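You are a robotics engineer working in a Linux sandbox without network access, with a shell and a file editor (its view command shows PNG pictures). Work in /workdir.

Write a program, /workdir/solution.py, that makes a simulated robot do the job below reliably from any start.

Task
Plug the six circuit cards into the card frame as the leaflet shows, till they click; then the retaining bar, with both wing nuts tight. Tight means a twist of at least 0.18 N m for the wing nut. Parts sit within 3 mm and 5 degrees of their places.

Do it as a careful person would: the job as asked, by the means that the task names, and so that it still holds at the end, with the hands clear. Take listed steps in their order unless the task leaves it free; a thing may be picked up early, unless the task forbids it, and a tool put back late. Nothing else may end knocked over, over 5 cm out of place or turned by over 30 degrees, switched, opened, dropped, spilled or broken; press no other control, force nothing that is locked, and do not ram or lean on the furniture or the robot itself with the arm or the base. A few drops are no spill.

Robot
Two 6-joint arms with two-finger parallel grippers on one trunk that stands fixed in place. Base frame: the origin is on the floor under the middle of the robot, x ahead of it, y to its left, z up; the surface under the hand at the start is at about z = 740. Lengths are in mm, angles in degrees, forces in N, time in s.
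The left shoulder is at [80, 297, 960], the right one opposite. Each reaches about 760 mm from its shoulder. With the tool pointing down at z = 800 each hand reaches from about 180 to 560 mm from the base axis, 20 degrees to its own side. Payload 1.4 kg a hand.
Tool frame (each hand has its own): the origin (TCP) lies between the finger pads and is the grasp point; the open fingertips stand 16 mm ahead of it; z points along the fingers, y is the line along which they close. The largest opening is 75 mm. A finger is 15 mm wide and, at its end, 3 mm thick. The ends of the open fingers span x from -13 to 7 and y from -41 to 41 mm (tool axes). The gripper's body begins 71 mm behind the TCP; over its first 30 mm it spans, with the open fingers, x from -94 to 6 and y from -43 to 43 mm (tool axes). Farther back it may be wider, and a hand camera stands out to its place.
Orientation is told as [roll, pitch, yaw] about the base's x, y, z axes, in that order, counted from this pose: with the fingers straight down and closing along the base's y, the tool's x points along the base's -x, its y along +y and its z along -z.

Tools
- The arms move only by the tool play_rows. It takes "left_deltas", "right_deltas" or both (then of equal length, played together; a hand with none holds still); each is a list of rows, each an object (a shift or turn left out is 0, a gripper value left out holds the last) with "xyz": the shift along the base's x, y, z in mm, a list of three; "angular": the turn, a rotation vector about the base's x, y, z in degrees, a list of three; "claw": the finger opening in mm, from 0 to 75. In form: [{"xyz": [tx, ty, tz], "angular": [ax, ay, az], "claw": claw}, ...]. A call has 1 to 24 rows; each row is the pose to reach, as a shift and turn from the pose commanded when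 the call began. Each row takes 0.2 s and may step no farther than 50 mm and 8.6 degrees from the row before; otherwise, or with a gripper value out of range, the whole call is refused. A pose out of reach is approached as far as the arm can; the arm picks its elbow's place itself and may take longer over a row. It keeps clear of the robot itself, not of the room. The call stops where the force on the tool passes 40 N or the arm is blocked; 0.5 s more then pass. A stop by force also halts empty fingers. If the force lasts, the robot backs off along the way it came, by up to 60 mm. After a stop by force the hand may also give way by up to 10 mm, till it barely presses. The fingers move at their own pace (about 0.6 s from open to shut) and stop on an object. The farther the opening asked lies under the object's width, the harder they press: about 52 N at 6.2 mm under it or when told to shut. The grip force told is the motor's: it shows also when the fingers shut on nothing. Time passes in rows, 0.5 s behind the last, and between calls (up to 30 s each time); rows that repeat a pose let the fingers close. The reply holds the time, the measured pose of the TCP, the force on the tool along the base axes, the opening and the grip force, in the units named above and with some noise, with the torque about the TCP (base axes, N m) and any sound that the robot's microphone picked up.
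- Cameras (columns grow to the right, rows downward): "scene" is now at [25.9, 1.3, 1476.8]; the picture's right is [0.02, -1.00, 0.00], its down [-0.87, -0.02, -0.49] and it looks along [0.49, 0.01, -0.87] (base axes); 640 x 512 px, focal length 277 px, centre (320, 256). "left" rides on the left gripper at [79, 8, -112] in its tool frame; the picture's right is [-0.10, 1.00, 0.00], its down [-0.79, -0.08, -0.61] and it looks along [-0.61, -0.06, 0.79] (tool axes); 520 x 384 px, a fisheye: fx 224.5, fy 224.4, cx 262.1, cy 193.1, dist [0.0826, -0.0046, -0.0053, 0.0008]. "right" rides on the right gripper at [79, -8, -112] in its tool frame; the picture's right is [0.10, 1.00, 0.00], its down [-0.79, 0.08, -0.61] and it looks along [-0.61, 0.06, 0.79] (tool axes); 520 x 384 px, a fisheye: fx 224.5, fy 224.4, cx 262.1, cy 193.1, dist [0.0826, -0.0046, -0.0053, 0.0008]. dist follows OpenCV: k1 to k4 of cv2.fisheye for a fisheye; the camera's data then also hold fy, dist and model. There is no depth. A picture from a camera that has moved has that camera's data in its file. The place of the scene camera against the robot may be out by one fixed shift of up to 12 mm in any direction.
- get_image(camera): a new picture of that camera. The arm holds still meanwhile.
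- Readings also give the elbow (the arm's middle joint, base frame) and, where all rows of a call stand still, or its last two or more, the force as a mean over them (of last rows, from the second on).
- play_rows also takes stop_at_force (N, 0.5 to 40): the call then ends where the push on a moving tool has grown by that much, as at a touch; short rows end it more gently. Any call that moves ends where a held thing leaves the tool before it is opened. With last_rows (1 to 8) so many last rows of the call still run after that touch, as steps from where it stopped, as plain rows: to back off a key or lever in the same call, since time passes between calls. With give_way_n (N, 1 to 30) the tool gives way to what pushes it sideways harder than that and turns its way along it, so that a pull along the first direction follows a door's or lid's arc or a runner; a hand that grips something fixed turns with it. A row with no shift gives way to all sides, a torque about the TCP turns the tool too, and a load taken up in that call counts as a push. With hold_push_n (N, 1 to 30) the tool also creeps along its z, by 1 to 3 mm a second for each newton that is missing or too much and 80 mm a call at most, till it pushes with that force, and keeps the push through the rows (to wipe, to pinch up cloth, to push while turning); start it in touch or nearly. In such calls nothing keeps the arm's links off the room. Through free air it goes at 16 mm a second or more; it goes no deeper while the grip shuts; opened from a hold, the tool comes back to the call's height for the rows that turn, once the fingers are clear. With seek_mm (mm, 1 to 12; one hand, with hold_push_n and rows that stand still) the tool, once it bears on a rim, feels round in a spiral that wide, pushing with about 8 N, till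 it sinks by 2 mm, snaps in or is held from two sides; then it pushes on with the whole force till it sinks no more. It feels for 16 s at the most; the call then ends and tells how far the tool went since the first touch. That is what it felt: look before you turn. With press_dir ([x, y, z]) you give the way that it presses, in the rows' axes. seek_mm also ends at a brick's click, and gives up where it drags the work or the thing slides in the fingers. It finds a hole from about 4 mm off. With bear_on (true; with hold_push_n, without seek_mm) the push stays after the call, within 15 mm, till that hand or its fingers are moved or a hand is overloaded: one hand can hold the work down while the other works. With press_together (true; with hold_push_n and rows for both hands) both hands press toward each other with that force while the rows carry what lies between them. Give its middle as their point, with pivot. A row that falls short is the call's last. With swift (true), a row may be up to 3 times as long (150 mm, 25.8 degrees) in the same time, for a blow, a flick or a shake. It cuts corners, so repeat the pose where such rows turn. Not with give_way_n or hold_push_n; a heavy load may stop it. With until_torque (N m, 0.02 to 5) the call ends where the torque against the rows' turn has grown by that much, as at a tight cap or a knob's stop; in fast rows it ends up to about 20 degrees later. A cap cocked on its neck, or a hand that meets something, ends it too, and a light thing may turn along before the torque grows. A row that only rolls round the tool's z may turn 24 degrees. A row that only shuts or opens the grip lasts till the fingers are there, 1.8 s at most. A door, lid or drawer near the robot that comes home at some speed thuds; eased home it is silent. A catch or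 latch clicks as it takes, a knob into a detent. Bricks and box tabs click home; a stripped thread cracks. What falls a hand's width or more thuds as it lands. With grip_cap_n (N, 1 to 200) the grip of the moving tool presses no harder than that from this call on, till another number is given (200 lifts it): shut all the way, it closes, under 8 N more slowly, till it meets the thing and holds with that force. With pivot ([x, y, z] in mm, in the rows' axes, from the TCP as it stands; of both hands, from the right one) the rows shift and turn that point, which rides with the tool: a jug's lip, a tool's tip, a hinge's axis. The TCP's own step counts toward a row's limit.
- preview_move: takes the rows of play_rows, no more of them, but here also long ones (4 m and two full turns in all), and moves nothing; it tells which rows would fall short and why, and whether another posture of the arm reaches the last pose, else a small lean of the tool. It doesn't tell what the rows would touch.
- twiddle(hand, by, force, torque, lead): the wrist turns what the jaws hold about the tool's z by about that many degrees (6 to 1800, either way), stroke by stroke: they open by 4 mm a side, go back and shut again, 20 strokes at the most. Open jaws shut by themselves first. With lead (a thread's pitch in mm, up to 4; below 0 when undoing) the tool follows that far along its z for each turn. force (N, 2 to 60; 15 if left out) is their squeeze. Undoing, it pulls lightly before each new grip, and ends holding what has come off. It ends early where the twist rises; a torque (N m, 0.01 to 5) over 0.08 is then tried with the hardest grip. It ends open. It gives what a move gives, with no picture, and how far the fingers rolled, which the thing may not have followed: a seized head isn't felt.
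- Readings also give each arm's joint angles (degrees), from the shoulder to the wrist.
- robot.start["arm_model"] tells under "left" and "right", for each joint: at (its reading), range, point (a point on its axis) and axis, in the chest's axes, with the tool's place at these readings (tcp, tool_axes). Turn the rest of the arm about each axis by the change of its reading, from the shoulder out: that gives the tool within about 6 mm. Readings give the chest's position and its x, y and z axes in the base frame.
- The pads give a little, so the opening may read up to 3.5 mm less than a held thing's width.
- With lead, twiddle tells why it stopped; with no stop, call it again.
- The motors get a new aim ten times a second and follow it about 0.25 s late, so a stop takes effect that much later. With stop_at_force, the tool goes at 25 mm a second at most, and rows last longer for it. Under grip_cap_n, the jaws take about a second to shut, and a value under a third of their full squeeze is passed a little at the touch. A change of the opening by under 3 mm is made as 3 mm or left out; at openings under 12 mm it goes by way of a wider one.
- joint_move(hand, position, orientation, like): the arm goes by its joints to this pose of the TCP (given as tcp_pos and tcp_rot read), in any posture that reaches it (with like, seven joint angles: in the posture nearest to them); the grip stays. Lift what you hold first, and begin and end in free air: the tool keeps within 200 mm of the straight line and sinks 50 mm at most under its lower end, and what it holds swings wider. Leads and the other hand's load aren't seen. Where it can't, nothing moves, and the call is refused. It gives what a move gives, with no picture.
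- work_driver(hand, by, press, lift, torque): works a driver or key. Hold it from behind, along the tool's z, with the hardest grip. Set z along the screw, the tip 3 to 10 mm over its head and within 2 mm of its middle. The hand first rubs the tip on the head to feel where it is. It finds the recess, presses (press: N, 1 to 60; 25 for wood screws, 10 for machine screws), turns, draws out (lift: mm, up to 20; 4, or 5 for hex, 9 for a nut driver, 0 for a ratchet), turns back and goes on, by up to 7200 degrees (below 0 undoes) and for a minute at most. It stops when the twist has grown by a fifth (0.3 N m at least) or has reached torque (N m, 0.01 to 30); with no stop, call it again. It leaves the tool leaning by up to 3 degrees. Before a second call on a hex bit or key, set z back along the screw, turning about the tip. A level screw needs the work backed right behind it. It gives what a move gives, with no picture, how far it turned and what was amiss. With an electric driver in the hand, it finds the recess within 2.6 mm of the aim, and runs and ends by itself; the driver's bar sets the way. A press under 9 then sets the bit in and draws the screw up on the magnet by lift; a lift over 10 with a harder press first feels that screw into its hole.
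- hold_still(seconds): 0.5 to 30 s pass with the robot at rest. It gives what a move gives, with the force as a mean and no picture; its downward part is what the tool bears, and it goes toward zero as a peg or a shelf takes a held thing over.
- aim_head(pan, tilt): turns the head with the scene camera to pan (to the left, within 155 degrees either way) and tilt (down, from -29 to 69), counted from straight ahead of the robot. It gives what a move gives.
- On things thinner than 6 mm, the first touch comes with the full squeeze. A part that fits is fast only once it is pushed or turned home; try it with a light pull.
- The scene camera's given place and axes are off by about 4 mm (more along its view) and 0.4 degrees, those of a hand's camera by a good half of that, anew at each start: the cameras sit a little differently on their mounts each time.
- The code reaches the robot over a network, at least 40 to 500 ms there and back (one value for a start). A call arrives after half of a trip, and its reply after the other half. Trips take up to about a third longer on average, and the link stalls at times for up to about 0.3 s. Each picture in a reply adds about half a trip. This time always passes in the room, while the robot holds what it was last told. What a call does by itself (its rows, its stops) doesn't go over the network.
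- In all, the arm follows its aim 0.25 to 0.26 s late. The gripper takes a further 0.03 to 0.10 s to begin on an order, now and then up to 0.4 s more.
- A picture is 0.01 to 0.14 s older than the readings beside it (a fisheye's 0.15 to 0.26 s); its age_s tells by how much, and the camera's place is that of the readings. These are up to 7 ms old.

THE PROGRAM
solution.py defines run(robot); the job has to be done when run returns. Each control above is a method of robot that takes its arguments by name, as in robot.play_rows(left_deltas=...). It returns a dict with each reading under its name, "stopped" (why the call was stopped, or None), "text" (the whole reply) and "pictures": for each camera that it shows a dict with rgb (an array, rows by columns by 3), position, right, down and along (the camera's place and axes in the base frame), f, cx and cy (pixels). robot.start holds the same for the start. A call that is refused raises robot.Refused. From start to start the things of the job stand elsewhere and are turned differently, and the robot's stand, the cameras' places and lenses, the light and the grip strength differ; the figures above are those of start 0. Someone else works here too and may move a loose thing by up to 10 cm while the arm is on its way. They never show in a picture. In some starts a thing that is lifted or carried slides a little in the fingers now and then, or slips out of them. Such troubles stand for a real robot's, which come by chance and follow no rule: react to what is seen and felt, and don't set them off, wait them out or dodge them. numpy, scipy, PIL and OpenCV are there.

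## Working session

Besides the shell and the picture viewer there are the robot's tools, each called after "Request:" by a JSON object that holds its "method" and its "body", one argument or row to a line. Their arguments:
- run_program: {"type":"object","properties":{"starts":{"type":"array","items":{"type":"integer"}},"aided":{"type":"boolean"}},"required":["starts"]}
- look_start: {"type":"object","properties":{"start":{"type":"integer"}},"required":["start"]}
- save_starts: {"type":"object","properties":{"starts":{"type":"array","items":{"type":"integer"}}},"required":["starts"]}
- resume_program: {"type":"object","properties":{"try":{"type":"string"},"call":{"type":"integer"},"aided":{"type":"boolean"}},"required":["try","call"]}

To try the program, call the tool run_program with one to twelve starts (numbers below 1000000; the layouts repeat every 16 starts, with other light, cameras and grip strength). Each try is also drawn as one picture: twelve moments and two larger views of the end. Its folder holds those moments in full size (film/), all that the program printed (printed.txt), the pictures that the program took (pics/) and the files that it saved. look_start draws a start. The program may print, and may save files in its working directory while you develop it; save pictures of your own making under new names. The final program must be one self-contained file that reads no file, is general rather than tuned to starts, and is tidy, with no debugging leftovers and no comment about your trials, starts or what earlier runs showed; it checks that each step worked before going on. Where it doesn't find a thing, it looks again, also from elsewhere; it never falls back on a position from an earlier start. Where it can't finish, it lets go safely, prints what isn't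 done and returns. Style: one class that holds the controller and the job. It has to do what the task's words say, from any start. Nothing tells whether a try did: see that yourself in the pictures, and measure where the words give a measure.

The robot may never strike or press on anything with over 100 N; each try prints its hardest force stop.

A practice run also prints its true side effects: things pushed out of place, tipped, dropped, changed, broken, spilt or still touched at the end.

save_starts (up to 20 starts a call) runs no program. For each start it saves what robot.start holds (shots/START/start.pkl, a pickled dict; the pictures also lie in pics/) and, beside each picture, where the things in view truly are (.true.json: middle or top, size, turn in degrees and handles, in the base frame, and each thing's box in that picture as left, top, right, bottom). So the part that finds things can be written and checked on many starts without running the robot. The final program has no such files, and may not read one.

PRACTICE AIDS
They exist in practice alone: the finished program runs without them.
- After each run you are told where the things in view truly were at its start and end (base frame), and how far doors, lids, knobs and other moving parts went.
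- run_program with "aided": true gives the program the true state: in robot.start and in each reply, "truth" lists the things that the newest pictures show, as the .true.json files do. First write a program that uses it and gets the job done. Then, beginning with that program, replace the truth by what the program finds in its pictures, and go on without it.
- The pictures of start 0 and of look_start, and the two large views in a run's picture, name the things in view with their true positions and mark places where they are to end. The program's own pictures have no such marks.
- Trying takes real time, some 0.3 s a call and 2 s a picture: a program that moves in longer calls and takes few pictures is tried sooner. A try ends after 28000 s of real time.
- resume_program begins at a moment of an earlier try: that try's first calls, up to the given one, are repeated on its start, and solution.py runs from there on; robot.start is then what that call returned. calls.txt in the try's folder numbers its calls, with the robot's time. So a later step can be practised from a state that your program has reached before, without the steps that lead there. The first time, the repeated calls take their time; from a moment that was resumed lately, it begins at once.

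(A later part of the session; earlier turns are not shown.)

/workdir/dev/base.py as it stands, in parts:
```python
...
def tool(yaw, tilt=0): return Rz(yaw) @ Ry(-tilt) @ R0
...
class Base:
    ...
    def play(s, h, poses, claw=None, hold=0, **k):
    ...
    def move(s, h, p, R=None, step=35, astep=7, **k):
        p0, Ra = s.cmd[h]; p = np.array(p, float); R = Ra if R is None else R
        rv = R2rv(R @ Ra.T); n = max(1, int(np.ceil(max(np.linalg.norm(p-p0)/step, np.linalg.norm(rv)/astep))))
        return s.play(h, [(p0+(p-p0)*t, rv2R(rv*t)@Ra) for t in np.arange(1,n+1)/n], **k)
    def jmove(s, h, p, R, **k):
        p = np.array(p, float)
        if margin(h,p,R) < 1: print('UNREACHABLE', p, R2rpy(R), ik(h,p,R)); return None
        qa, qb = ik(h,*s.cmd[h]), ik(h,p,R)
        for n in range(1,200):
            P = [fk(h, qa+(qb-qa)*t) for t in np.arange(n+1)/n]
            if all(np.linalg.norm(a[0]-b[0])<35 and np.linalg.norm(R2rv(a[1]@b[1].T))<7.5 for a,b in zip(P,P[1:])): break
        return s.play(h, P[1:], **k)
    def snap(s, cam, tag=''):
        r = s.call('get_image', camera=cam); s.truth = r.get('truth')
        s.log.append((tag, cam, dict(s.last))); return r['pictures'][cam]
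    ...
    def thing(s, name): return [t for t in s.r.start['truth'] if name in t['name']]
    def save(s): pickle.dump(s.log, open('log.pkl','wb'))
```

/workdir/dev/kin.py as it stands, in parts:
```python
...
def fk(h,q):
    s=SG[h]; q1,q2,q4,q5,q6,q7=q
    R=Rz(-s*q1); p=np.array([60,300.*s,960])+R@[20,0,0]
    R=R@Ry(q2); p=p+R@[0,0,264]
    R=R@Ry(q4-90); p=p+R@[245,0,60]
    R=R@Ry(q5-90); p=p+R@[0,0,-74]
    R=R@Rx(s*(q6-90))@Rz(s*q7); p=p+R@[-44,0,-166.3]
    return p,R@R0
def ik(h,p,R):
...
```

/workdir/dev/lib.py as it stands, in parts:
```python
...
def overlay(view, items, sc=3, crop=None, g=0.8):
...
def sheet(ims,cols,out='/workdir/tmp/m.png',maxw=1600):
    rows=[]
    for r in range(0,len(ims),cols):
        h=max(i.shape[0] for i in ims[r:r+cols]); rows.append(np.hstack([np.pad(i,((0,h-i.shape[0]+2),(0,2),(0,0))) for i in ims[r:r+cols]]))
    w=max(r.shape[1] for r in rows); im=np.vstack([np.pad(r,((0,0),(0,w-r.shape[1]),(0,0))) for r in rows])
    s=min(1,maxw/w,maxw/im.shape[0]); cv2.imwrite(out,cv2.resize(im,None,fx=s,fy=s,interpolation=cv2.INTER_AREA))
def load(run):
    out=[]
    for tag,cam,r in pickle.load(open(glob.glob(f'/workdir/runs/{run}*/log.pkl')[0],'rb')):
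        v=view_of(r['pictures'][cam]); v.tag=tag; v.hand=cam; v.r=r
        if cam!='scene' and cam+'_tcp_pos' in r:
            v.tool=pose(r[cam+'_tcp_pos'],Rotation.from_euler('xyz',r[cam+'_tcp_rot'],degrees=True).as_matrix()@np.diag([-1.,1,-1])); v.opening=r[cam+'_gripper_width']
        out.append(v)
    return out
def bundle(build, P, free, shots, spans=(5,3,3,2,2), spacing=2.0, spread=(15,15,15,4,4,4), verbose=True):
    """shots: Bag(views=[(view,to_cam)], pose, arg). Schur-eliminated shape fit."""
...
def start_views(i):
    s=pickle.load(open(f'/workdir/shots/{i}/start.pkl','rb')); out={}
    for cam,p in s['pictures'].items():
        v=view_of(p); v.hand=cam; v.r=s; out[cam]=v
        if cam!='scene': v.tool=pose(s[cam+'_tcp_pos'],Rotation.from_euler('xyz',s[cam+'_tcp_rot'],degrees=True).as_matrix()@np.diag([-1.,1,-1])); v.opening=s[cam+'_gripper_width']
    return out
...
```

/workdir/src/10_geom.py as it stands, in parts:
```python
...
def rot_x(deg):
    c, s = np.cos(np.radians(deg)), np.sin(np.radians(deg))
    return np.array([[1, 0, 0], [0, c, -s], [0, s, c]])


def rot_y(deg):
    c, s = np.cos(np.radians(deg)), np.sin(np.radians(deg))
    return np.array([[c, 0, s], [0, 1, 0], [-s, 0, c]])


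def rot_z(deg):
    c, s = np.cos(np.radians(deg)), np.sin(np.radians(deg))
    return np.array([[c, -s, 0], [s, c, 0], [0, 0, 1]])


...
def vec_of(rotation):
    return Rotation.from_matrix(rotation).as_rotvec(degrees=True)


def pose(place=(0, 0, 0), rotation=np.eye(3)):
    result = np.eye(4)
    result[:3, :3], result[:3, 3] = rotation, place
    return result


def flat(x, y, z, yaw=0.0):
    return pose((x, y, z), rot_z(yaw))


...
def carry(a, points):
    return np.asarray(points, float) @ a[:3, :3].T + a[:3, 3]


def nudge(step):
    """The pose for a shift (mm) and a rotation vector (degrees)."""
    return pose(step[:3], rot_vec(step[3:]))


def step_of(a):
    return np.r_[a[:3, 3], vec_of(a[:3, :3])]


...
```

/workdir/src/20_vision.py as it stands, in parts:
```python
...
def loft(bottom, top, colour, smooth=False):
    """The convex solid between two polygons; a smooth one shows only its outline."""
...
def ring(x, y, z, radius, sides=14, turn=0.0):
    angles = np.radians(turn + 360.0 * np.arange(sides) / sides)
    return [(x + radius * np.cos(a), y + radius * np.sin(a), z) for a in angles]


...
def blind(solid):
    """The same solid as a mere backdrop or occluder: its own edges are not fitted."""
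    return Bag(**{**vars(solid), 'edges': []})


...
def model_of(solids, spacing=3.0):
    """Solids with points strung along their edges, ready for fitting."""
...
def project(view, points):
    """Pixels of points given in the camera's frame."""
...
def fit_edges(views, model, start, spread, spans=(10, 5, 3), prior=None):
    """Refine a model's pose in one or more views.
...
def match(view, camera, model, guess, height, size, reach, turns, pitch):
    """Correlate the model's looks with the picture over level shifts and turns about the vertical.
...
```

View /workdir/tmp/m.png

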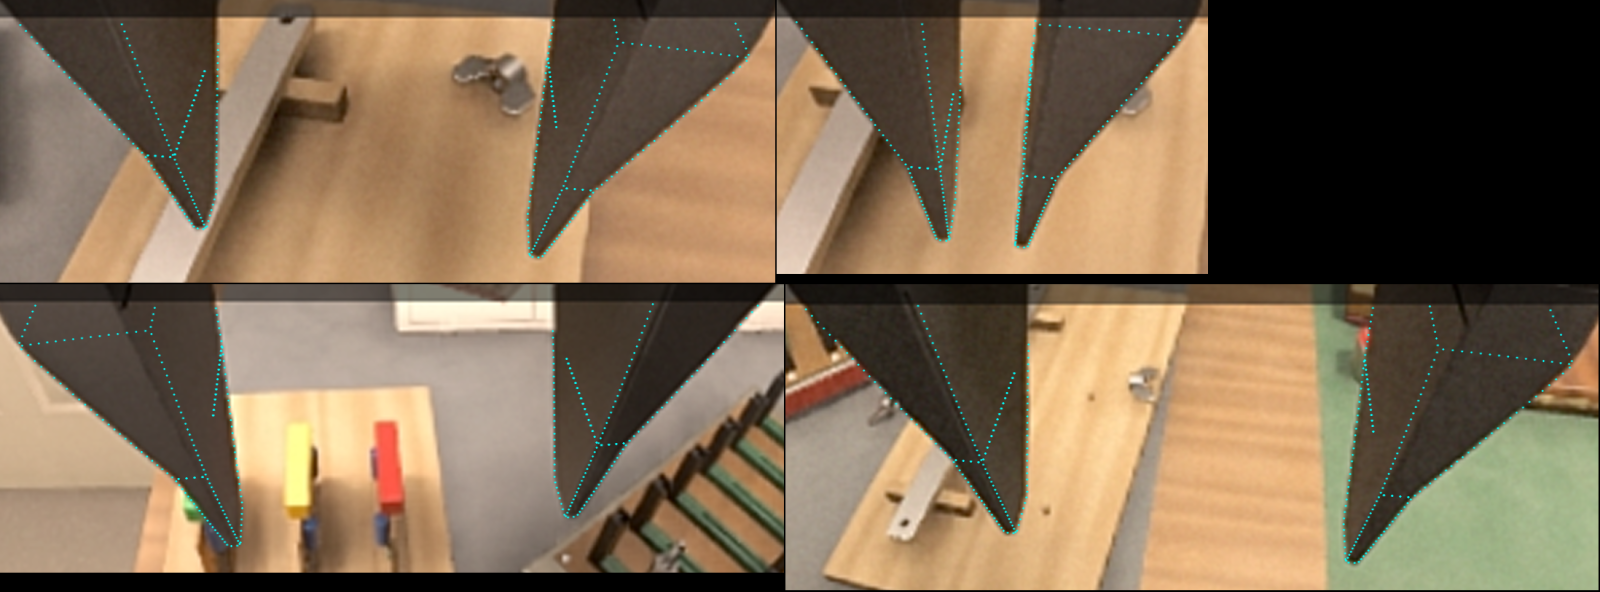

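```bash
cd /workdir; cat > src/30_models.py <<'EOF'

# ------------------------------------------------------------------ the things

def finger_solids(hand, opening):
    """Both fingers in the tool's frame."""
    solids = []
    for side in (-1, 1):
        short = (side == 1) == (hand == 'left')
        sections = [(15.1, 5.9, -4.5, 0.0, 2.8), (-14.1, 7.6, -29.3, 0.4, 6.7),
                    (-50.9, 7.4, -52.5, 1.6, 22.3) if short else (-56.8, 7.9, -62.0, 0.8, 24.2),
                    (-68.0, 7.9, -70.0, 1.6, 23.5)]
        rings = [[(x, side * (opening / 2 + y), z)
                  for x, y in ((near, inner), (near, outer), (far, outer), (far, inner))]
                 for z, near, far, inner, outer in sections]
        solids += [loft(a, b, 'finger') for a, b in zip(rings, rings[1:])]
    return solids


def hide(view, solids, seen, margin=3):
    """Mark what the solids cover in the picture as not to be used."""
    covered = np.zeros(view.free.shape, np.uint8)
    for solid in solids:
        steps = np.linspace(0, 1, 6)[:, None]
        points = np.vstack([a + (b - a) * steps for a, b, *_ in solid.edges])
        outline = cv2.convexHull(np.round(project(view, carry(seen, points))).astype(np.int32))
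        cv2.fillConvexPoly(covered, outline, 1)
    view.free[cv2.dilate(covered, np.ones((2 * margin + 1,) * 2, np.uint8)) > 0] = 0


def hide_gripper(view, hand, opening, mount):
    reach = max(opening / 2 + 27, 47)
    body = [box((-90, 12), (-reach, reach), (-80, -66), 'finger'),
            box((-90, 8), (-47, 47), (-105, -75), 'finger'),
            box((-80, -5), (-36, 36), (-190, -100), 'finger')]
    hide(view, finger_solids(hand, opening), inv(mount), 2)
    hide(view, body, inv(mount))

EOF
cat >> dev/lib.py <<'EOF'
def calib(v):
    M=model_of([blind(box((-400,300),(-400,400),(150,151),'mat'))]+finger_solids(v.hand,v.opening),1.5)
    w=Bag(**vars(v)); w.free=v.free.copy(); w.free[245:]=0
    f=fit_edges([(w,inv(v.pose)@v.tool)],M,np.eye(4),[2.3,2.3,2.3,.25,.25,.25])
    return inv(f.pose)@inv(v.tool)@v.pose
def prep(V,start):
    mounts={h:calib(start_views(start)[h]) for h in('left','right')}
    for v in V:
        if v.hand!='scene':
            v.mount=mounts[v.hand]; v.pose=v.tool@v.mount; hide_gripper(v,v.hand,v.opening,v.mount)
    return V
EOF
cat > dev/f2.py <<'EOF'
exec(open('dev/lib.py').read())
P=dict(L=128,yf=-62,yb=62,h=25,px=106,py=55,ph=27,pitch=36,x0=0,cw=4.5,ch=37,gw=4.3,gi=35,go=43,gh=75,sx=118,pr=5.7,ps=110,s0=-34,s1=14,sw=1.3,gs=1.2,gf=70,gt=3.6,wi=38.5,wf=68,wt=42,wh=73,top=127,sr=2.4,tr=1.4,cz=125,z0=0,pz0=2,pz1=23,pL=125)
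def frame(P):
    P=Bag(**P)
    S=[blind(box((-150,150),(-85,85),(-1,0),'mat')),box((-P.L,P.L),(P.yf,P.yb),(P.z0,P.h),'plate'),box((-P.pL,P.pL),(P.yf-0.8,P.yf),(P.pz0,P.pz1),'panel'),box((-P.px,P.px),(-P.py,P.py),(P.h,P.ph),'board')]
    rect=lambda xs,ys,z:[(xs[i],ys[j],z) for i,j in ((0,0),(1,0),(1,1),(0,1))]
    for i in range(6):
        x=(i-2.5)*P.pitch+P.x0
        S+=[box((x-P.cw,x+P.cw),(-P.gi,P.gi),(P.ph,P.ch),'socket'),box((x-P.sw,x+P.sw),(P.s0,P.s1),(P.ch-.1,P.ch+.02),'hole')]
        for s in(-1,1):
            S.append(box((x-P.gw,x+P.gw),(s*P.gi,s*P.go),(P.ph,P.gf),'guide'))
            for t in (-1,1): S.append(loft(rect((x+t*P.gs,x+t*P.gw),(s*P.gi,s*P.go),P.gf),rect((x+t*P.gt,x+t*P.gw),(s*P.gi,s*P.go),P.gh),'guide'))
            S.append(loft(rect((x-P.gw+.3,x+P.gw-.3),(s*P.wi,s*P.go),P.gf),rect((x-P.gw+.3,x+P.gw-.3),(s*P.wt,s*P.go),P.wh),'guide'))
    for s in(-1,1):
        S+=[loft(ring(s*P.sx,0,P.h,P.pr,6),ring(s*P.sx,0,P.ps,P.pr,6),'steel'),rod(s*P.sx,0,(P.ps,P.cz),P.sr,'steel'),rod(s*P.sx,0,(P.cz,P.top),P.sr,'steel',P.tr)]
    return S
if __name__=='__main__':
    V=prep(load('004'),0); M=model_of(frame(P)); G=flat(412,32,740,-55); shots=[]
    for i,v in enumerate(V[:-1]):
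        res=match(v,v.pose,M,G,30,150,30,[-4,-2,0,2],2.5)
        f=fit_edges([(v,inv(v.pose))],M,res[0][1] if res[0][0]>.5 else G@nudge([2,4,0,0,0,-2]),[10]*3+[3]*3)
        if f.quality>.55 and f.count>500: shots.append(Bag(views=[(v,inv(v.pose))],pose=f.pose,i=i))
    print([s.i for s in shots])
    P=bundle(frame,P,[k for k in P if k not in('L','z0','gs')],shots,spans=(5,4,4,3,3,3,2,2,2,2),spacing=2.5)
    for s in shots: print(s.i,s.views[0][0].hand,'%.2f'%s.quality,step_of(inv(G)@s.pose))
    pickle.dump((P,[(s.i,s.pose) for s in shots]),open('tmp/f2.pkl','wb'))
    M=model_of(frame(P),1.5); S={s.i:s for s in shots}
    sheet([overlay(V[i],[(M,inv(V[i].pose)@S[i].pose)],sc) for i,sc in ((18,3.5),(19,3.5)) if i in S],1)
EOF
python3 dev/f2.py
```

```text
[0, 1, 2, 3, 4, 5, 6, 7, 8, 9, 11, 12, 13, 16, 17, 18, 19, 20, 21, 22, 23, 24]
5 q 0.841 rms 0.713 step 1.98
4 q 0.833 rms 0.505 step 0.96
4 q 0.836 rms 0.463 step 0.70
3 q 0.817 rms 0.422 step 0.64
3 q 0.818 rms 0.410 step 0.57
3 q 0.818 rms 0.409 step 0.52
2 q 0.788 rms 0.381 step 0.86
2 q 0.789 rms 0.377 step 0.24
2 q 0.789 rms 0.376 step 0.48
2 q 0.789 rms 0.376 step 0.25
{'L': 128.0, 'yf': -61.02, 'yb': 60.89, 'h': 29.77, 'px': 108.6, 'py': 56.27, 'ph': 32.94, 'pitch': 36.25, 'x0': 0.04, 'cw': 5.04, 'ch': 40.93, 'gw': 4.9, 'gi': 34.22, 'go': 43.3, 'gh': 78.76, 'sx': 118.81, 'pr': 6.07, 'ps': 112.5, 's0': -34.39, 's1': 16.69, 'sw': 1.44, 'gs': 1.2, 'gf': 72.74, 'gt': 4.08, 'wi': 40.95, 'wf': 68.0, 'wt': 43.39, 'wh': 75.82, 'top': 129.56, 'sr': 1.76, 'tr': 1.88, 'cz': 129.54, 'z0': 0.0, 'pz0': 1.93, 'pz1': 29.4, 'pL': 127.99}
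0 left 0.82 [-0.05  7.72 -3.56  1.93  0.98 -2.53]
1 left 0.81 [-1.52  5.8  -3.58  1.62  1.17 -2.91]
2 left 0.81 [ 0.33  5.58 -2.34  1.96  1.1  -2.73]
3 left 0.81 [ 1.29  8.48 -2.27  2.16  0.81 -2.01]
4 left 0.78 [-4.97  5.61 -4.2   1.48  1.5  -2.88]
5 left 0.80 [-6.84  2.47 -6.84  1.38  1.63 -2.9 ]
6 left 0.80 [ 3.83  1.73 -1.73  1.46  0.67 -3.06]
7 left 0.79 [-3.03  9.99 -2.71  2.15  1.44 -2.26]
8 left 0.76 [ -0.85   8.53 -10.18   2.08   1.79  -1.08]
9 left 0.75 [ 3.56 12.33 -9.35  1.84  1.03  0.62]
11 left 0.79 [ 4.38  8.46 -4.56  2.26  0.76 -0.18]
12 left 0.78 [-4.21  7.78 -4.64  2.19  2.19 -0.76]
13 left 0.79 [ -8.96  -2.09 -12.34   0.87   2.    -2.83]
16 left 0.79 [-17.23 -18.66 -19.93  -0.43   2.83  -2.87]
17 right 0.79 [ 1.51  1.31 -3.9   0.26  0.15 -1.29]
18 right 0.79 [-0.85  2.45 -4.88 -0.44  0.9  -1.43]
19 right 0.78 [-2.16  3.02 -4.26 -0.71  1.3  -1.39]
20 right 0.78 [-3.63  1.11 -4.8  -0.62  1.38 -1.26]
21 right 0.77 [-2.43  4.06 -3.45 -0.72  1.19 -1.4 ]
22 right 0.79 [-2.92 -1.15 -4.29 -0.7   0.32 -1.09]
23 right 0.79 [  7.94  -2.36 -10.29  -1.76  -0.23  -1.64]
24 right 0.81 [  2.57   1.3  -12.09  -1.52   0.44  -1.38]
```

View /workdir/tmp/m.png

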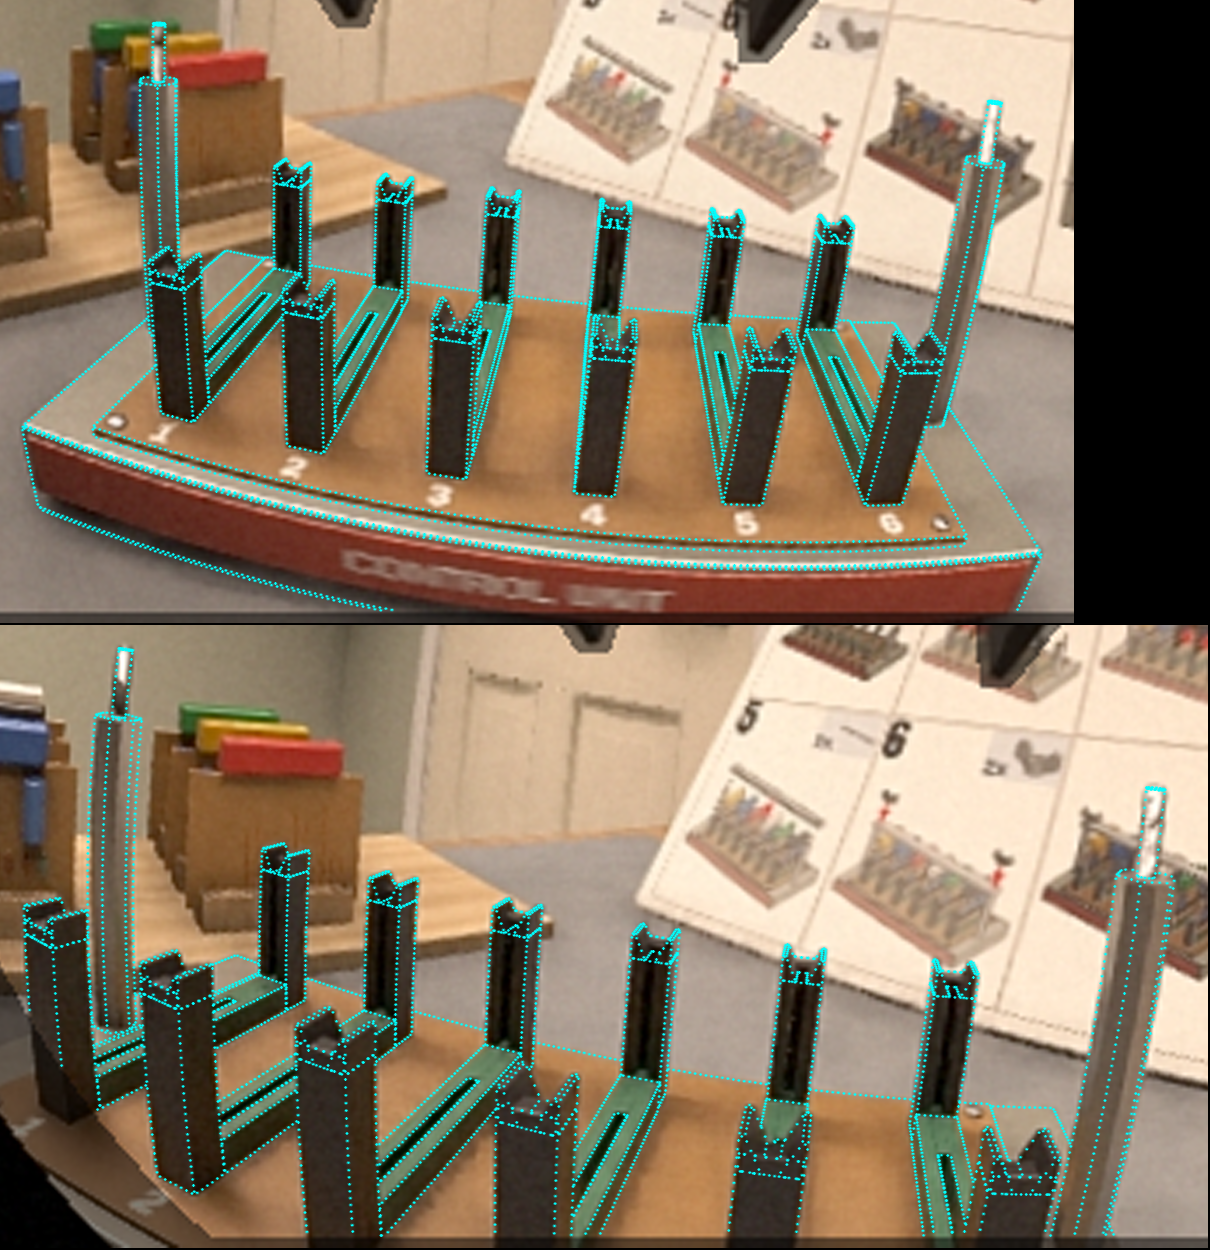

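```bash
cd /workdir; cat > src/15_kin.py <<'EOF'

# ------------------------------------------------------------------ the arms

def arm_pose(hand, joints):
    """The tool's pose for the six joint angles."""
    s = SIDE[hand]
    base, shoulder, elbow, pitch, swing, roll = joints
    turn = rot_z(-s * base)
    place = np.array([60.0, 300.0 * s, 960.0]) + turn @ (20, 0, 0)
    for joint, link in ((rot_y(shoulder), (0, 0, 264)), (rot_y(elbow - 90), (245, 0, 60)),
                        (rot_y(pitch - 90), (0, 0, -74)),
                        (rot_x(s * (swing - 90)) @ rot_z(s * roll), (-44, 0, -166.3))):
        turn = turn @ joint
        place = place + turn @ link
    return pose(place, turn @ DOWN)


def arm_joints(hand, tool):
    """The joint angles for a tool pose, elbow up; beyond reach the arm comes out straight."""
    s = SIDE[hand]
    wrist = carry(tool, (-44, 0, -166.3)) - (60, 300 * s, 960)
    bearing = np.degrees(np.arctan2(wrist[1], wrist[0]))
    m = rot_z(-bearing) @ tool[:3, :3] @ DOWN
    lean = np.arctan2(m[0, 2], m[2, 2])
    out = np.hypot(wrist[0], wrist[1]) - 20 + 74 * np.sin(lean)
    up = wrist[2] + 74 * np.cos(lean)
    upper, fore = 264.0, np.hypot(245, 60)
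    fold = np.arccos(np.clip((out ** 2 + up ** 2 - upper ** 2 - fore ** 2) / (2 * upper * fore), -1, 1))
    shoulder = np.arctan2(out, up) - np.arctan2(fore * np.sin(fold), upper + fore * np.cos(fold))
    elbow = fold + np.arctan2(60, 245)
    joints = np.degrees([0, shoulder, elbow, lean + np.pi - shoulder - elbow,
                         np.pi / 2 - s * np.arcsin(np.clip(m[1, 2], -1, 1)),
                         s * np.arctan2(m[1, 0], m[1, 1])])
    joints[0] = -s * bearing
    return joints


def room_left(hand, tool):
    """Degrees to the nearest joint limit; below zero the pose is out of reach."""
    joints = arm_joints(hand, tool)
    return min((joints - JOINT_LOW).min(), (JOINT_HIGH - joints).min())


def arm_jacobian(hand, joints):
    """Shift (mm) and turn (degrees) of the tool, in base axes, per degree of each joint."""
    here = arm_pose(hand, joints)
    moved = [arm_pose(hand, joints + 0.01 * axis) for axis in np.eye(6)]
    return np.array([np.r_[m[:3, 3] - here[:3, 3], vec_of(m[:3, :3] @ here[:3, :3].T)]
                     for m in moved]).T / 0.01


def aim(place, yaw, lean=0.0):
    """A tool pose: fingers down, leaning forward by `lean`, then turned to `yaw`."""
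    return pose(place, rot_z(yaw) @ rot_y(-lean) @ DOWN)

EOF
cat > src/04_const.py <<'EOF'
SIDE = {'left': 1, 'right': -1}
DOWN = np.diag([-1.0, 1.0, -1.0])
JOINT_LOW = np.array([-148.0, -88.0, 22.0, -88.0, 2.0, -118.0])
JOINT_HIGH = np.array([173.0, 118.0, 175.0, 88.0, 178.0, 118.0])
JOINT_STIFFNESS = np.array([80.0, 80.0, 80.0, 10.0, 10.0, 10.0])   # N m per radian
EOF
cat > dev/f3.py <<'EOF'
exec(open('dev/f2.py').read().split("if __name__")[0])
P,S=pickle.load(open('tmp/f2.pkl','rb'))
k=36/P['pitch']; dz=127-P['top']*k
for n in P:
    P[n]*=k
    if n in 'h ph ch gh ps gf wh top cz pz1'.split(): P[n]+=dz
P.update(z0=4,pz0=4.5,sr=2.4,tr=1.4,cz=125,x0=0,gs=1.2,pL=126.5,pz1=26.5)
V=prep(load('004'),0); G=flat(412,32,740,-55)
shots=[Bag(views=[(V[i],inv(V[i].pose))],pose=p@pose((0,0,1.7)),i=i) for i,p in S]
P=bundle(frame,P,[k for k in P if k not in('pitch','top','gs','sr','tr','cz','x0','wf','pL')],shots,spans=(4,3,3,2,2,2,2),spacing=2.5,verbose=False)
data=[(V[s.i].hand,V[s.i].tool,V[s.i].mount,inv(V[s.i].pose)@s.pose) for s in shots]
pickle.dump(data,open('tmp/f3.pkl','wb'))
EOF
python3 dev/f3.py; cat > dev/k1.py <<'EOF'
exec(open('dev/lib.py').read())
from scipy.optimize import least_squares
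data=pickle.load(open('tmp/f3.pkl','rb'))
def grav(h,q):
    # gravity torque (N m) about each joint, rough masses
    def U(q):
        s=SIDE[h]; T=arm_pose(h,q); R=rot_y(q[1]); e=R@[0,0,264]; w=e+R@rot_y(q[2]-90)@[245,0,60]
        return 9.81e-3*(1.4*e[2]/2+1.0*(e[2]+w[2])/2+0.45*w[2]+0.95*(carry(T,(-35,0,-110))[2]))
    return np.array([(U(q+.01*a)-U(q))/np.radians(.01) for a in np.eye(6)])
for mode in (0,1,2):
    def res(x):
        G=flat(412+x[0],32+x[1],740,-55+x[2]); out=[]
        for h,tool,mount,seen in data:
            o=3+(h=='right')*6; q=arm_joints(h,tool)
            dq=x[o:o+6]-(mode>0)*x[15:21]*grav(h,q)
            o=21+(h=='right')*6
            T=arm_pose(h,q+dq)@nudge(x[o:o+6]*(mode>1)); true=G@inv(seen)@inv(mount)
            e=np.r_[T[:3,3]-true[:3,3],vec_of(T[:3,:3]@true[:3,:3].T)]; out.append(e*[1,1,1,4,4,4])
        return np.r_[np.ravel(out),x[:3]/[3,3,1],x[3:15]/5,x[15:21]/2,x[21:]/np.tile([2,2,2,.5,.5,.5],2)]
    r=least_squares(res,np.zeros(33)); E=r.fun[:6*len(data)].reshape(-1,6)/[1,1,1,4,4,4]
    print(mode,r.x[:3],'L',r.x[3:9],'R',r.x[9:15],'sag',r.x[15:21],r.x[21:],'\n rms',E.std(0))
for d,e in zip(data,E): print(d[0],arm_joints(d[0],d[1]).round(),np.linalg.solve(arm_jacobian(d[0],arm_joints(d[0],d[1])),e),e)
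EOF
python3 dev/k1.py
```

```text
{'L': 127.19, 'yf': -60.62, 'yb': 60.47, 'h': 27.55, 'px': 107.83, 'py': 55.88, 'ph': 30.74, 'pitch': 36.0, 'x0': 0.0, 'cw': 5.01, 'ch': 38.66, 'gw': 4.87, 'gi': 33.99, 'go': 43.0, 'gh': 76.22, 'sx': 118.0, 'pr': 6.02, 'ps': 109.85, 's0': -34.15, 's1': 16.57, 'sw': 1.44, 'gs': 1.2, 'gf': 69.91, 'gt': 4.02, 'wi': 39.83, 'wf': 67.53, 'wt': 43.13, 'wh': 73.23, 'top': 127.0, 'sr': 2.4, 'tr': 1.4, 'cz': 125.0, 'z0': 6.28, 'pz0': 2.36, 'pz1': 27.24, 'pL': 126.5}
0 [ 2.67 -2.81 -0.4 ] L [-0.67 -0.2   0.45 -0.95 -2.02  1.82] R [-0.4  -0.58  0.77 -0.84 -0.48 -1.57] sag [0. 0. 0. 0. 0. 0.] [0. 0. 0. 0. 0. 0. 0. 0. 0. 0. 0. 0.] 
 rms [1.22 1.07 1.18 0.24 0.23 0.2 ]
1 [ 1.72 -2.03 -0.27] L [-0.69 -1.32  0.04 -1.12 -1.99  1.91] R [-0.25 -1.41 -0.04 -1.   -0.48 -1.55] sag [0.   0.1  0.17 0.59 0.17 0.  ] [0. 0. 0. 0. 0. 0. 0. 0. 0. 0. 0. 0.] 
 rms [0.81 0.88 0.77 0.24 0.18 0.2 ]
2 [ 1.55 -2.33 -0.34] L [-0.62 -1.06  0.03 -1.17 -1.86  1.91] R [-0.44 -0.91 -0.14 -1.12 -0.63 -1.59] sag [ 0.    0.08  0.15  0.36 -0.02  0.01] [ 0.52 -0.22 -0.83  0.17  0.02 -0.01  0.76  1.   -2.49  0.13 -0.04 -0.06] 
 rms [0.67 0.69 0.63 0.22 0.17 0.19]
left [ 37.  34.  70.  62.  86. -17.] [-0.03  0.06 -0.02 -0.04 -0.34 -0.18] [-0.16 -0.64 -0.34 -0.24  0.17 -0.22]
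left [ 37.  38.  70.  70.  90. -18.] [-0.21  0.    0.02  0.01 -0.2  -0.3 ] [ 0.55  0.95 -0.13 -0.13  0.14 -0.1 ]
left [ 38.  40.  68.  63.  88. -17.] [ 0.17  0.14 -0.31  0.23 -0.1  -0.03] [-0.72 -1.44  0.35 -0.04  0.11 -0.21]
left [ 38.  40.  68.  48.  84. -16.] [ 0.01  0.03  0.02 -0.03 -0.3  -0.02] [-0.59 -0.72 -0.34 -0.2   0.18 -0.15]
left [32. 44. 62. 74. 90. 67.] [-0.08  0.23 -0.36  0.19 -0.06 -0.1 ] [ 0.71  0.11 -0.1  -0.02  0.08 -0.02]
left [25. 35. 78. 68. 90. 60.] [-0.04 -0.05  0.05 -0.08  0.05 -0.04] [ 0.31  0.32  0.04  0.01 -0.09 -0.  ]
left [ 45.  23.  95.  62.  90. -99.] [-0.15 -0.15 -0.07 -0.01 -0.22 -0.33] [ 0.74 -0.29  1.07 -0.32 -0.01 -0.18]
left [37. 35. 75. 56. 96. 26.] [-0.22  0.01 -0.05  0.02 -0.04 -0.14] [ 1.11  1.29  0.17 -0.01 -0.    0.08]
left [ 21. -13. 137.  21.  69. -27.] [-0.08  0.16 -0.13  0.11  0.07  0.04] [ 0.39  0.48 -0.25  0.09  0.13  0.15]
left [ 14.  -8. 163. -40.  52. -17.] [-0.06  0.26  0.28 -0.92  0.24  0.29] [ 0.64  0.57 -0.33 -0.15 -0.17  0.37]
left [ 33.  17. 124. -19.  71. -11.] [ 0.04  0.06  0.02 -0.11 -0.05  0.2 ] [-0.31 -0.51 -0.21 -0.14  0.13  0.02]
left [ 43.   8. 126.   8. 124.  35.] [ 0.22 -0.18  0.04  0.17  0.29  0.3 ] [-0.88 -0.39  0.87 -0.05 -0.15  0.15]
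left [18. 12. 96. 72. 90. 18.] [-0.14  0.07  0.13 -0.12 -0.16 -0.13] [-0.    0.33 -0.86 -0.13  0.13  0.01]
left [-18.  13.  92.  76.  90. -18.] [ 0.37 -0.1   0.31  0.1   0.56  0.4 ] [-1.51 -0.98 -0.46  0.45  0.46  0.02]
right [45. 30. 81. 50. 93. 10.] [-0.07 -0.02 -0.14  0.   -0.23 -0.34] [ 0.56  0.36  0.88  0.18 -0.03  0.33]
right [ 47.   9. 127.  -4.  99.   9.] [ 0.05 -0.09 -0.13  0.22  0.02  0.15] [-0.2   0.41  0.9   0.09  0.06 -0.06]
right [ 39.  16. 126. -22.  93.   2.] [-0.16  0.08 -0.12  0.23 -0.05  0.17] [ 0.6  -0.85 -0.53  0.03  0.25 -0.21]
right [ 53.  20. 121. -20. 105.   9.] [-0.01 -0.02 -0.36  0.66 -0.08  0.38] [-0.16  0.48  0.51  0.07  0.39 -0.13]
right [ 30.  15. 127. -21.  86.  -2.] [-0.03  0.06 -0.05  0.13  0.17  0.07] [ 0.21 -0.65 -0.6  -0.1   0.12 -0.21]
right [ 35.  41.  65.  59.  76. -43.] [-0.13 -0.14  0.51 -0.51 -0.65 -0.49] [-0.08  0.58 -1.05  0.55  0.09  0.49]
right [ 20.   7. 102.  71.  90.  19.] [-0.09 -0.18  0.41 -0.48 -0.02 -0.08] [ 0.25 -0.35 -1.09  0.1  -0.22 -0.01]
right [-19.   7.  98.  75.  90. -19.] [ 0.32 -0.19  0.09  0.24  0.48  0.21] [-1.26  0.69  0.78 -0.41  0.29  0.12]
```

```bash
cd /workdir; cat > dev/e5.py <<'EOF'
def run(robot):
    b = Base(robot); rng=np.random.default_rng(1); rec=[]
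    f = b.thing('frame')[0]; c = np.array(f['centre'])
    b.jmove('right', [280,-400,980], tool(0))
    h='left'; p=np.array([c[0]-20,c[1]+20,915]); az=np.degrees(np.arctan2(p[1]-300,p[0]-60))
    b.jmove(h, p, tool(az+40,15), hold=2)
    q0=ik(h,*b.cmd[h])
    def to(q,hold,snap=False):
        b.play(h,[fk(h,q)],hold=hold); rec.append((q,ik(h,*b.pose(h)),b.last['time'],b.last[h+'_contact_force'],b.last[h+'_torque']))
        if snap: b.snap(h,len(rec)-1)
    for d in (2,2.1,2.2,2.4,2.4,2.4,2.0,1.7,1.4,1.1,0.8,0.5,0.2,-0.1,-0.4,-0.5,-0.6,-0.6,0,0.5,1.0,1.2,1.4,-2,2,-2,0):
        to(q0+d*np.array([1,1,-1,1,1,1]),0,snap=True)
    # dither about a fixed aim
    for k in range(6):
        q=q0+rng.normal(0,1,6)
        amp=np.array([1,1.2,1.2,1,1,1])
        b.play(h,[fk(h,q+amp*a) for a in (1,-.9,.8,-.7,.6,-.5,.4,-.3,.2,0)]); rec.append((q,ik(h,*b.pose(h)),b.last['time'],b.last[h+'_contact_force'],b.last[h+'_torque']))
    r=b.move(h,[600,100,1000],tool(0)); print(r['text']); print([k for k in r if not k.startswith(('left','right'))])
    print(robot.preview_move(left_deltas=[dict(xyz=[300,0,0])]))
    b.save(); pickle.dump(rec,open('rec.pkl','wb'))
EOF
cat dev/kin.py dev/base.py dev/e5.py > solution.py
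```

```text
(no output)
```

Request:
{"method": "run_program", "body": {
  "starts": [6,15],
  "aided": true
}}

```text
start 6: the program ran to its end; ended at 55 s after 64 calls; force stops 0; side effects: none; picture: runs/008_start6/film.png
truly, at the start (base frame, mm): card frame middle [395.0, 10.0, 804.0], turned 162.0 degrees; retaining bar middle [367.0, -281.0, 765.0], turned 6.0 degrees; yellow circuit card middle [416.0, 236.0, 789.0], turned -92.0 degrees; blue circuit card middle [294.0, 190.0, 789.0], turned -92.0 degrees; red circuit card middle [414.0, 191.0, 789.0], turned 88.0 degrees; white circuit card middle [298.0, 290.0, 789.0], turned -92.0 degrees; green circuit card middle [418.0, 286.0, 789.0], turned -92.0 degrees; black circuit card middle [296.0, 240.0, 789.0], turned -92.0 degrees; wing nut middle [475.0, -330.0, 756.0], turned 104.0 degrees; wing nut middle [303.0, -244.0, 756.0], turned 85.0 degrees; clamp board middle [370.0, -316.0, 751.0], turned -84.0 degrees; slotted board middle [386.0, 239.0, 753.0], turned -92.0 degrees; control unit leaflet middle [676.0, -66.0, 873.0], turned -85.0 degrees
truly, at the end (base frame, mm): card frame middle [395.0, 10.0, 804.0], turned 162.0 degrees; retaining bar middle [367.0, -281.0, 765.0], turned 6.0 degrees; yellow circuit card middle [416.0, 236.0, 789.0], turned -92.0 degrees; blue circuit card middle [294.0, 190.0, 789.0], turned -92.0 degrees; red circuit card middle [414.0, 191.0, 789.0], turned 88.0 degrees; white circuit card middle [298.0, 290.0, 789.0], turned -92.0 degrees; green circuit card middle [418.0, 286.0, 789.0], turned -92.0 degrees; black circuit card middle [296.0, 240.0, 789.0], turned -92.0 degrees; wing nut middle [475.0, -330.0, 756.0], turned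 104.0 degrees; wing nut middle [303.0, -244.0, 756.0], turned 85.0 degrees; clamp board middle [370.0, -316.0, 751.0], turned -84.0 degrees; control unit leaflet middle [676.0, -66.0, 873.0], turned -85.0 degrees; slotted board middle [386.0, 239.0, 753.0], turned -92.0 degrees; putty tin middle [470.0, -525.0, 757.0], turned -100.0 degrees; record brush middle [565.0, -525.0, 759.0], turned -8.0 degrees; fluid bottle middle [655.0, -530.0, 782.0], turned -90.0 degrees
ll short': 'row 1 (row 1: joint 4 at its end (1 is at the shoulder); short by 298.0 mm and 0.0 degrees; no clear posture reaches the last pose from here)', 'truth': [{'name': 'card frame', 'centre': [395.0, 10.0, 804.0], 'size': [256.0, 125.0, 127.0], 'yaw': 162.0, 'tilt': 0, 'foot_top_z': [740.0, 867.0]}, {'name': 'retaining bar', 'centre': [367.0, -281.0, 765.0], 'size': [256.0, 18.0, 7.0], 'yaw': 6.0, 'tilt': 0, 'foot_top_z': [762.0, 769.0]}, {'name': 'yellow circuit card', 'centre': [416.0, 236.0, 789.0], 'size': [15.0, 76.0, 78.0], 'yaw': -92.0, 'tilt': 2, 'foot_top_z': [750.0, 828.0]}, {'name': 'blue circuit card', 'centre': [294.0, 190.0, 789.0], 'size': [15.0, 76.0, 78.0], 'yaw': -92.0, 'tilt': 2, 'foot_top_z': [750.0, 828.0]}, {'name': 'red circuit card', 'centre': [414.0, 191.0, 789.0], 'size': [15.0, 76.0, 78.0], 'yaw': 88.0, 'tilt': 2, 'foot_top_z': [750.0, 828.0]}, {'name': 'white circuit card', 'centre': [298.0, 290.0, 789.0], 'size': [15.0, 76.0, 78.0], 'yaw': -92.0, 'tilt': 2, 'foot_top_z': [750.0, 828.0]}, {'name': 'green circuit card', 'centre': [418.0, 286.0, 789.0], 'size': [15.0, 76.0, 78.0], 'yaw': -92.0, 'tilt': 2, 'foot_top_z': [750.0, 828.0]}, {'name': 'black circuit card', 'centre': [296.0, 240.0, 789.0], 'size': [15.0, 76.0, 78.0], 'yaw': -92.0, 'tilt': 2, 'foot_top_z': [750.0,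 828.0]}, {'name': 'wing nut', 'centre': [475.0, -330.0, 756.0], 'size': [32.0, 12.0, 19.0], 'yaw': 104.0, 'tilt': 90, 'foot_top_z': [750.0, 762.0]}, {'name': 'wing nut', 'centre': [303.0, -244.0, 756.0], 'size': [32.0, 12.0, 19.0], 'yaw': 85.0, 'tilt': 90, 'foot_top_z': [750.0, 762.0]}, {'name': 'clamp board', 'centre': [370.0, -316.0, 751.0], 'size': [170.0, 310.0, 22.0], 'yaw': -84.0, 'tilt': 0, 'foot_top_z': [740.0, 762.0]}, {'name': 'control unit leaflet', 'centre': [676.0, -66.0, 873.0], 'size': [420.0, 193.0, 265.0], 'yaw': -85.0, 'tilt': 0, 'foot_top_z': [740.0, 1005.0]}, {'name': 'slotted board', 'centre': [386.0, 239.0, 753.0], 'size': [170.0, 310.0, 26.0], 'yaw': -92.0, 'tilt': 0, 'foot_top_z': [740.0, 766.0]}, {'name': 'putty tin', 'centre': [470.0, -525.0, 757.0], 'size': [40.0, 40.0, 34.0], 'yaw': -100.0, 'tilt': 0, 'foot_top_z': [740.0, 774.0]}, {'name': 'record brush', 'centre': [565.0, -525.0, 759.0], 'size': [80.0, 30.0, 38.0], 'yaw': -8.0, 'tilt': 0, 'foot_top_z': [740.0, 778.0]}, {'name': 'fluid bottle', 'centre': [655.0, -530.0, 782.0], 'size': [32.0, 32.0, 84.0], 'yaw': -90.0, 'tilt': 0, 'foot_top_z': [740.0, 824.0]}], 'pictures': {}}

start 15: the program ran to its end; ended at 72 s after 64 calls; force stops 0; side effects: none; picture: runs/008_start15/film.png
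truly, at the start (base frame, mm): card frame middle [427.0, 31.0, 804.0], turned -70.0 degrees; retaining bar middle [446.0, -214.0, 765.0], turned 3.0 degrees; yellow circuit card middle [464.0, 289.0, 789.0], turned -91.0 degrees; blue circuit card middle [343.0, 240.0, 789.0], turned -91.0 degrees; red circuit card middle [463.0, 244.0, 789.0], turned 89.0 degrees; white circuit card middle [345.0, 340.0, 789.0], turned -91.0 degrees; green circuit card middle [465.0, 339.0, 789.0], turned -91.0 degrees; black circuit card middle [344.0, 290.0, 789.0], turned -91.0 degrees; wing nut middle [350.0, -173.0, 756.0], turned 168.0 degrees; wing nut middle [306.0, -308.0, 756.0], turned 59.0 degrees; slotted board middle [434.0, 292.0, 753.0], turned -91.0 degrees; clamp board middle [448.0, -249.0, 751.0], turned -87.0 degrees
truly, at the end (base frame, mm): card frame middle [427.0, 31.0, 804.0], turned -70.0 degrees; retaining bar middle [446.0, -214.0, 765.0], turned 3.0 degrees; yellow circuit card middle [464.0, 289.0, 789.0], turned -91.0 degrees; blue circuit card middle [343.0, 240.0, 789.0], turned -91.0 degrees; red circuit card middle [463.0, 244.0, 789.0], turned 89.0 degrees; white circuit card middle [345.0, 340.0, 789.0], turned -91.0 degrees; green circuit card middle [465.0, 339.0, 789.0], turned -91.0 degrees; black circuit card middle [344.0, 290.0, 789.0], turned -91.0 degrees; wing nut middle [350.0, -173.0, 756.0], turned 168.0 degrees; wing nut middle [306.0, -308.0, 756.0], turned 59.0 degrees; control unit leaflet middle [759.0, 55.0, 873.0], turned -81.0 degrees; slotted board middle [434.0, 292.0, 753.0], turned -91.0 degrees; clamp board middle [448.0, -249.0, 751.0], turned -87.0 degrees; putty tin middle [520.0, -475.0, 757.0], turned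 -100.0 degrees; record brush middle [615.0, -475.0, 759.0], turned -8.0 degrees
 4 at its end (1 is at the shoulder); short by 298.0 mm and 0.0 degrees; no clear posture reaches the last pose from here)', 'left hand would fall short': 'row 1 (row 1: joint 4 at its end (1 is at the shoulder); short by 298.0 mm and 0.0 degrees; no clear posture reaches the last pose from here)', 'truth': [{'name': 'card frame', 'centre': [427.0, 31.0, 804.0], 'size': [256.0, 125.0, 127.0], 'yaw': -70.0, 'tilt': 0, 'foot_top_z': [740.0, 867.0]}, {'name': 'retaining bar', 'centre': [446.0, -214.0, 765.0], 'size': [256.0, 18.0, 7.0], 'yaw': 3.0, 'tilt': 0, 'foot_top_z': [762.0, 769.0]}, {'name': 'yellow circuit card', 'centre': [464.0, 289.0, 789.0], 'size': [15.0, 76.0, 78.0], 'yaw': -91.0, 'tilt': 2, 'foot_top_z': [750.0, 828.0]}, {'name': 'blue circuit card', 'centre': [343.0, 240.0, 789.0], 'size': [15.0, 76.0, 78.0], 'yaw': -91.0, 'tilt': 2, 'foot_top_z': [750.0, 828.0]}, {'name': 'red circuit card', 'centre': [463.0, 244.0, 789.0], 'size': [15.0, 76.0, 78.0], 'yaw': 89.0, 'tilt': 2, 'foot_top_z': [750.0, 828.0]}, {'name': 'white circuit card', 'centre': [345.0, 340.0, 789.0], 'size': [15.0, 76.0, 78.0], 'yaw': -91.0, 'tilt': 2, 'foot_top_z': [750.0, 828.0]}, {'name': 'green circuit card', 'centre': [465.0, 339.0, 789.0], 'size': [15.0, 76.0, 78.0], 'yaw': -91.0, 'tilt': 2, 'foot_top_z': [750.0, 828.0]}, {'name': 'black circuit card', 'centre': [344.0, 290.0, 789.0], 'size': [15.0, 76.0, 78.0], 'yaw': -91.0, 'tilt': 2, 'foot_top_z': [750.0, 828.0]}, {'name': 'wing nut', 'centre': [350.0, -173.0, 756.0], 'size': [32.0, 12.0, 19.0], 'yaw': 168.0, 'tilt': 90, 'foot_top_z': [750.0, 762.0]}, {'name': 'wing nut', 'centre': [306.0, -308.0, 756.0], 'size': [32.0, 12.0, 19.0], 'yaw': 59.0, 'tilt':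 90, 'foot_top_z': [750.0, 762.0]}, {'name': 'control unit leaflet', 'centre': [759.0, 55.0, 873.0], 'size': [420.0, 193.0, 265.0], 'yaw': -81.0, 'tilt': 0, 'foot_top_z': [740.0, 1005.0]}, {'name': 'slotted board', 'centre': [434.0, 292.0, 753.0], 'size': [170.0, 310.0, 26.0], 'yaw': -91.0, 'tilt': 0, 'foot_top_z': [740.0, 766.0]}, {'name': 'clamp board', 'centre': [448.0, -249.0, 751.0], 'size': [170.0, 310.0, 22.0], 'yaw': -87.0, 'tilt': 0, 'foot_top_z': [740.0, 762.0]}, {'name': 'putty tin', 'centre': [520.0, -475.0, 757.0], 'size': [40.0, 40.0, 34.0], 'yaw': -100.0, 'tilt': 0, 'foot_top_z': [740.0, 774.0]}, {'name': 'record brush', 'centre': [615.0, -475.0, 759.0], 'size': [80.0, 30.0, 38.0], 'yaw': -8.0, 'tilt': 0, 'foot_top_z': [740.0, 778.0]}], 'pictures': {}}
```

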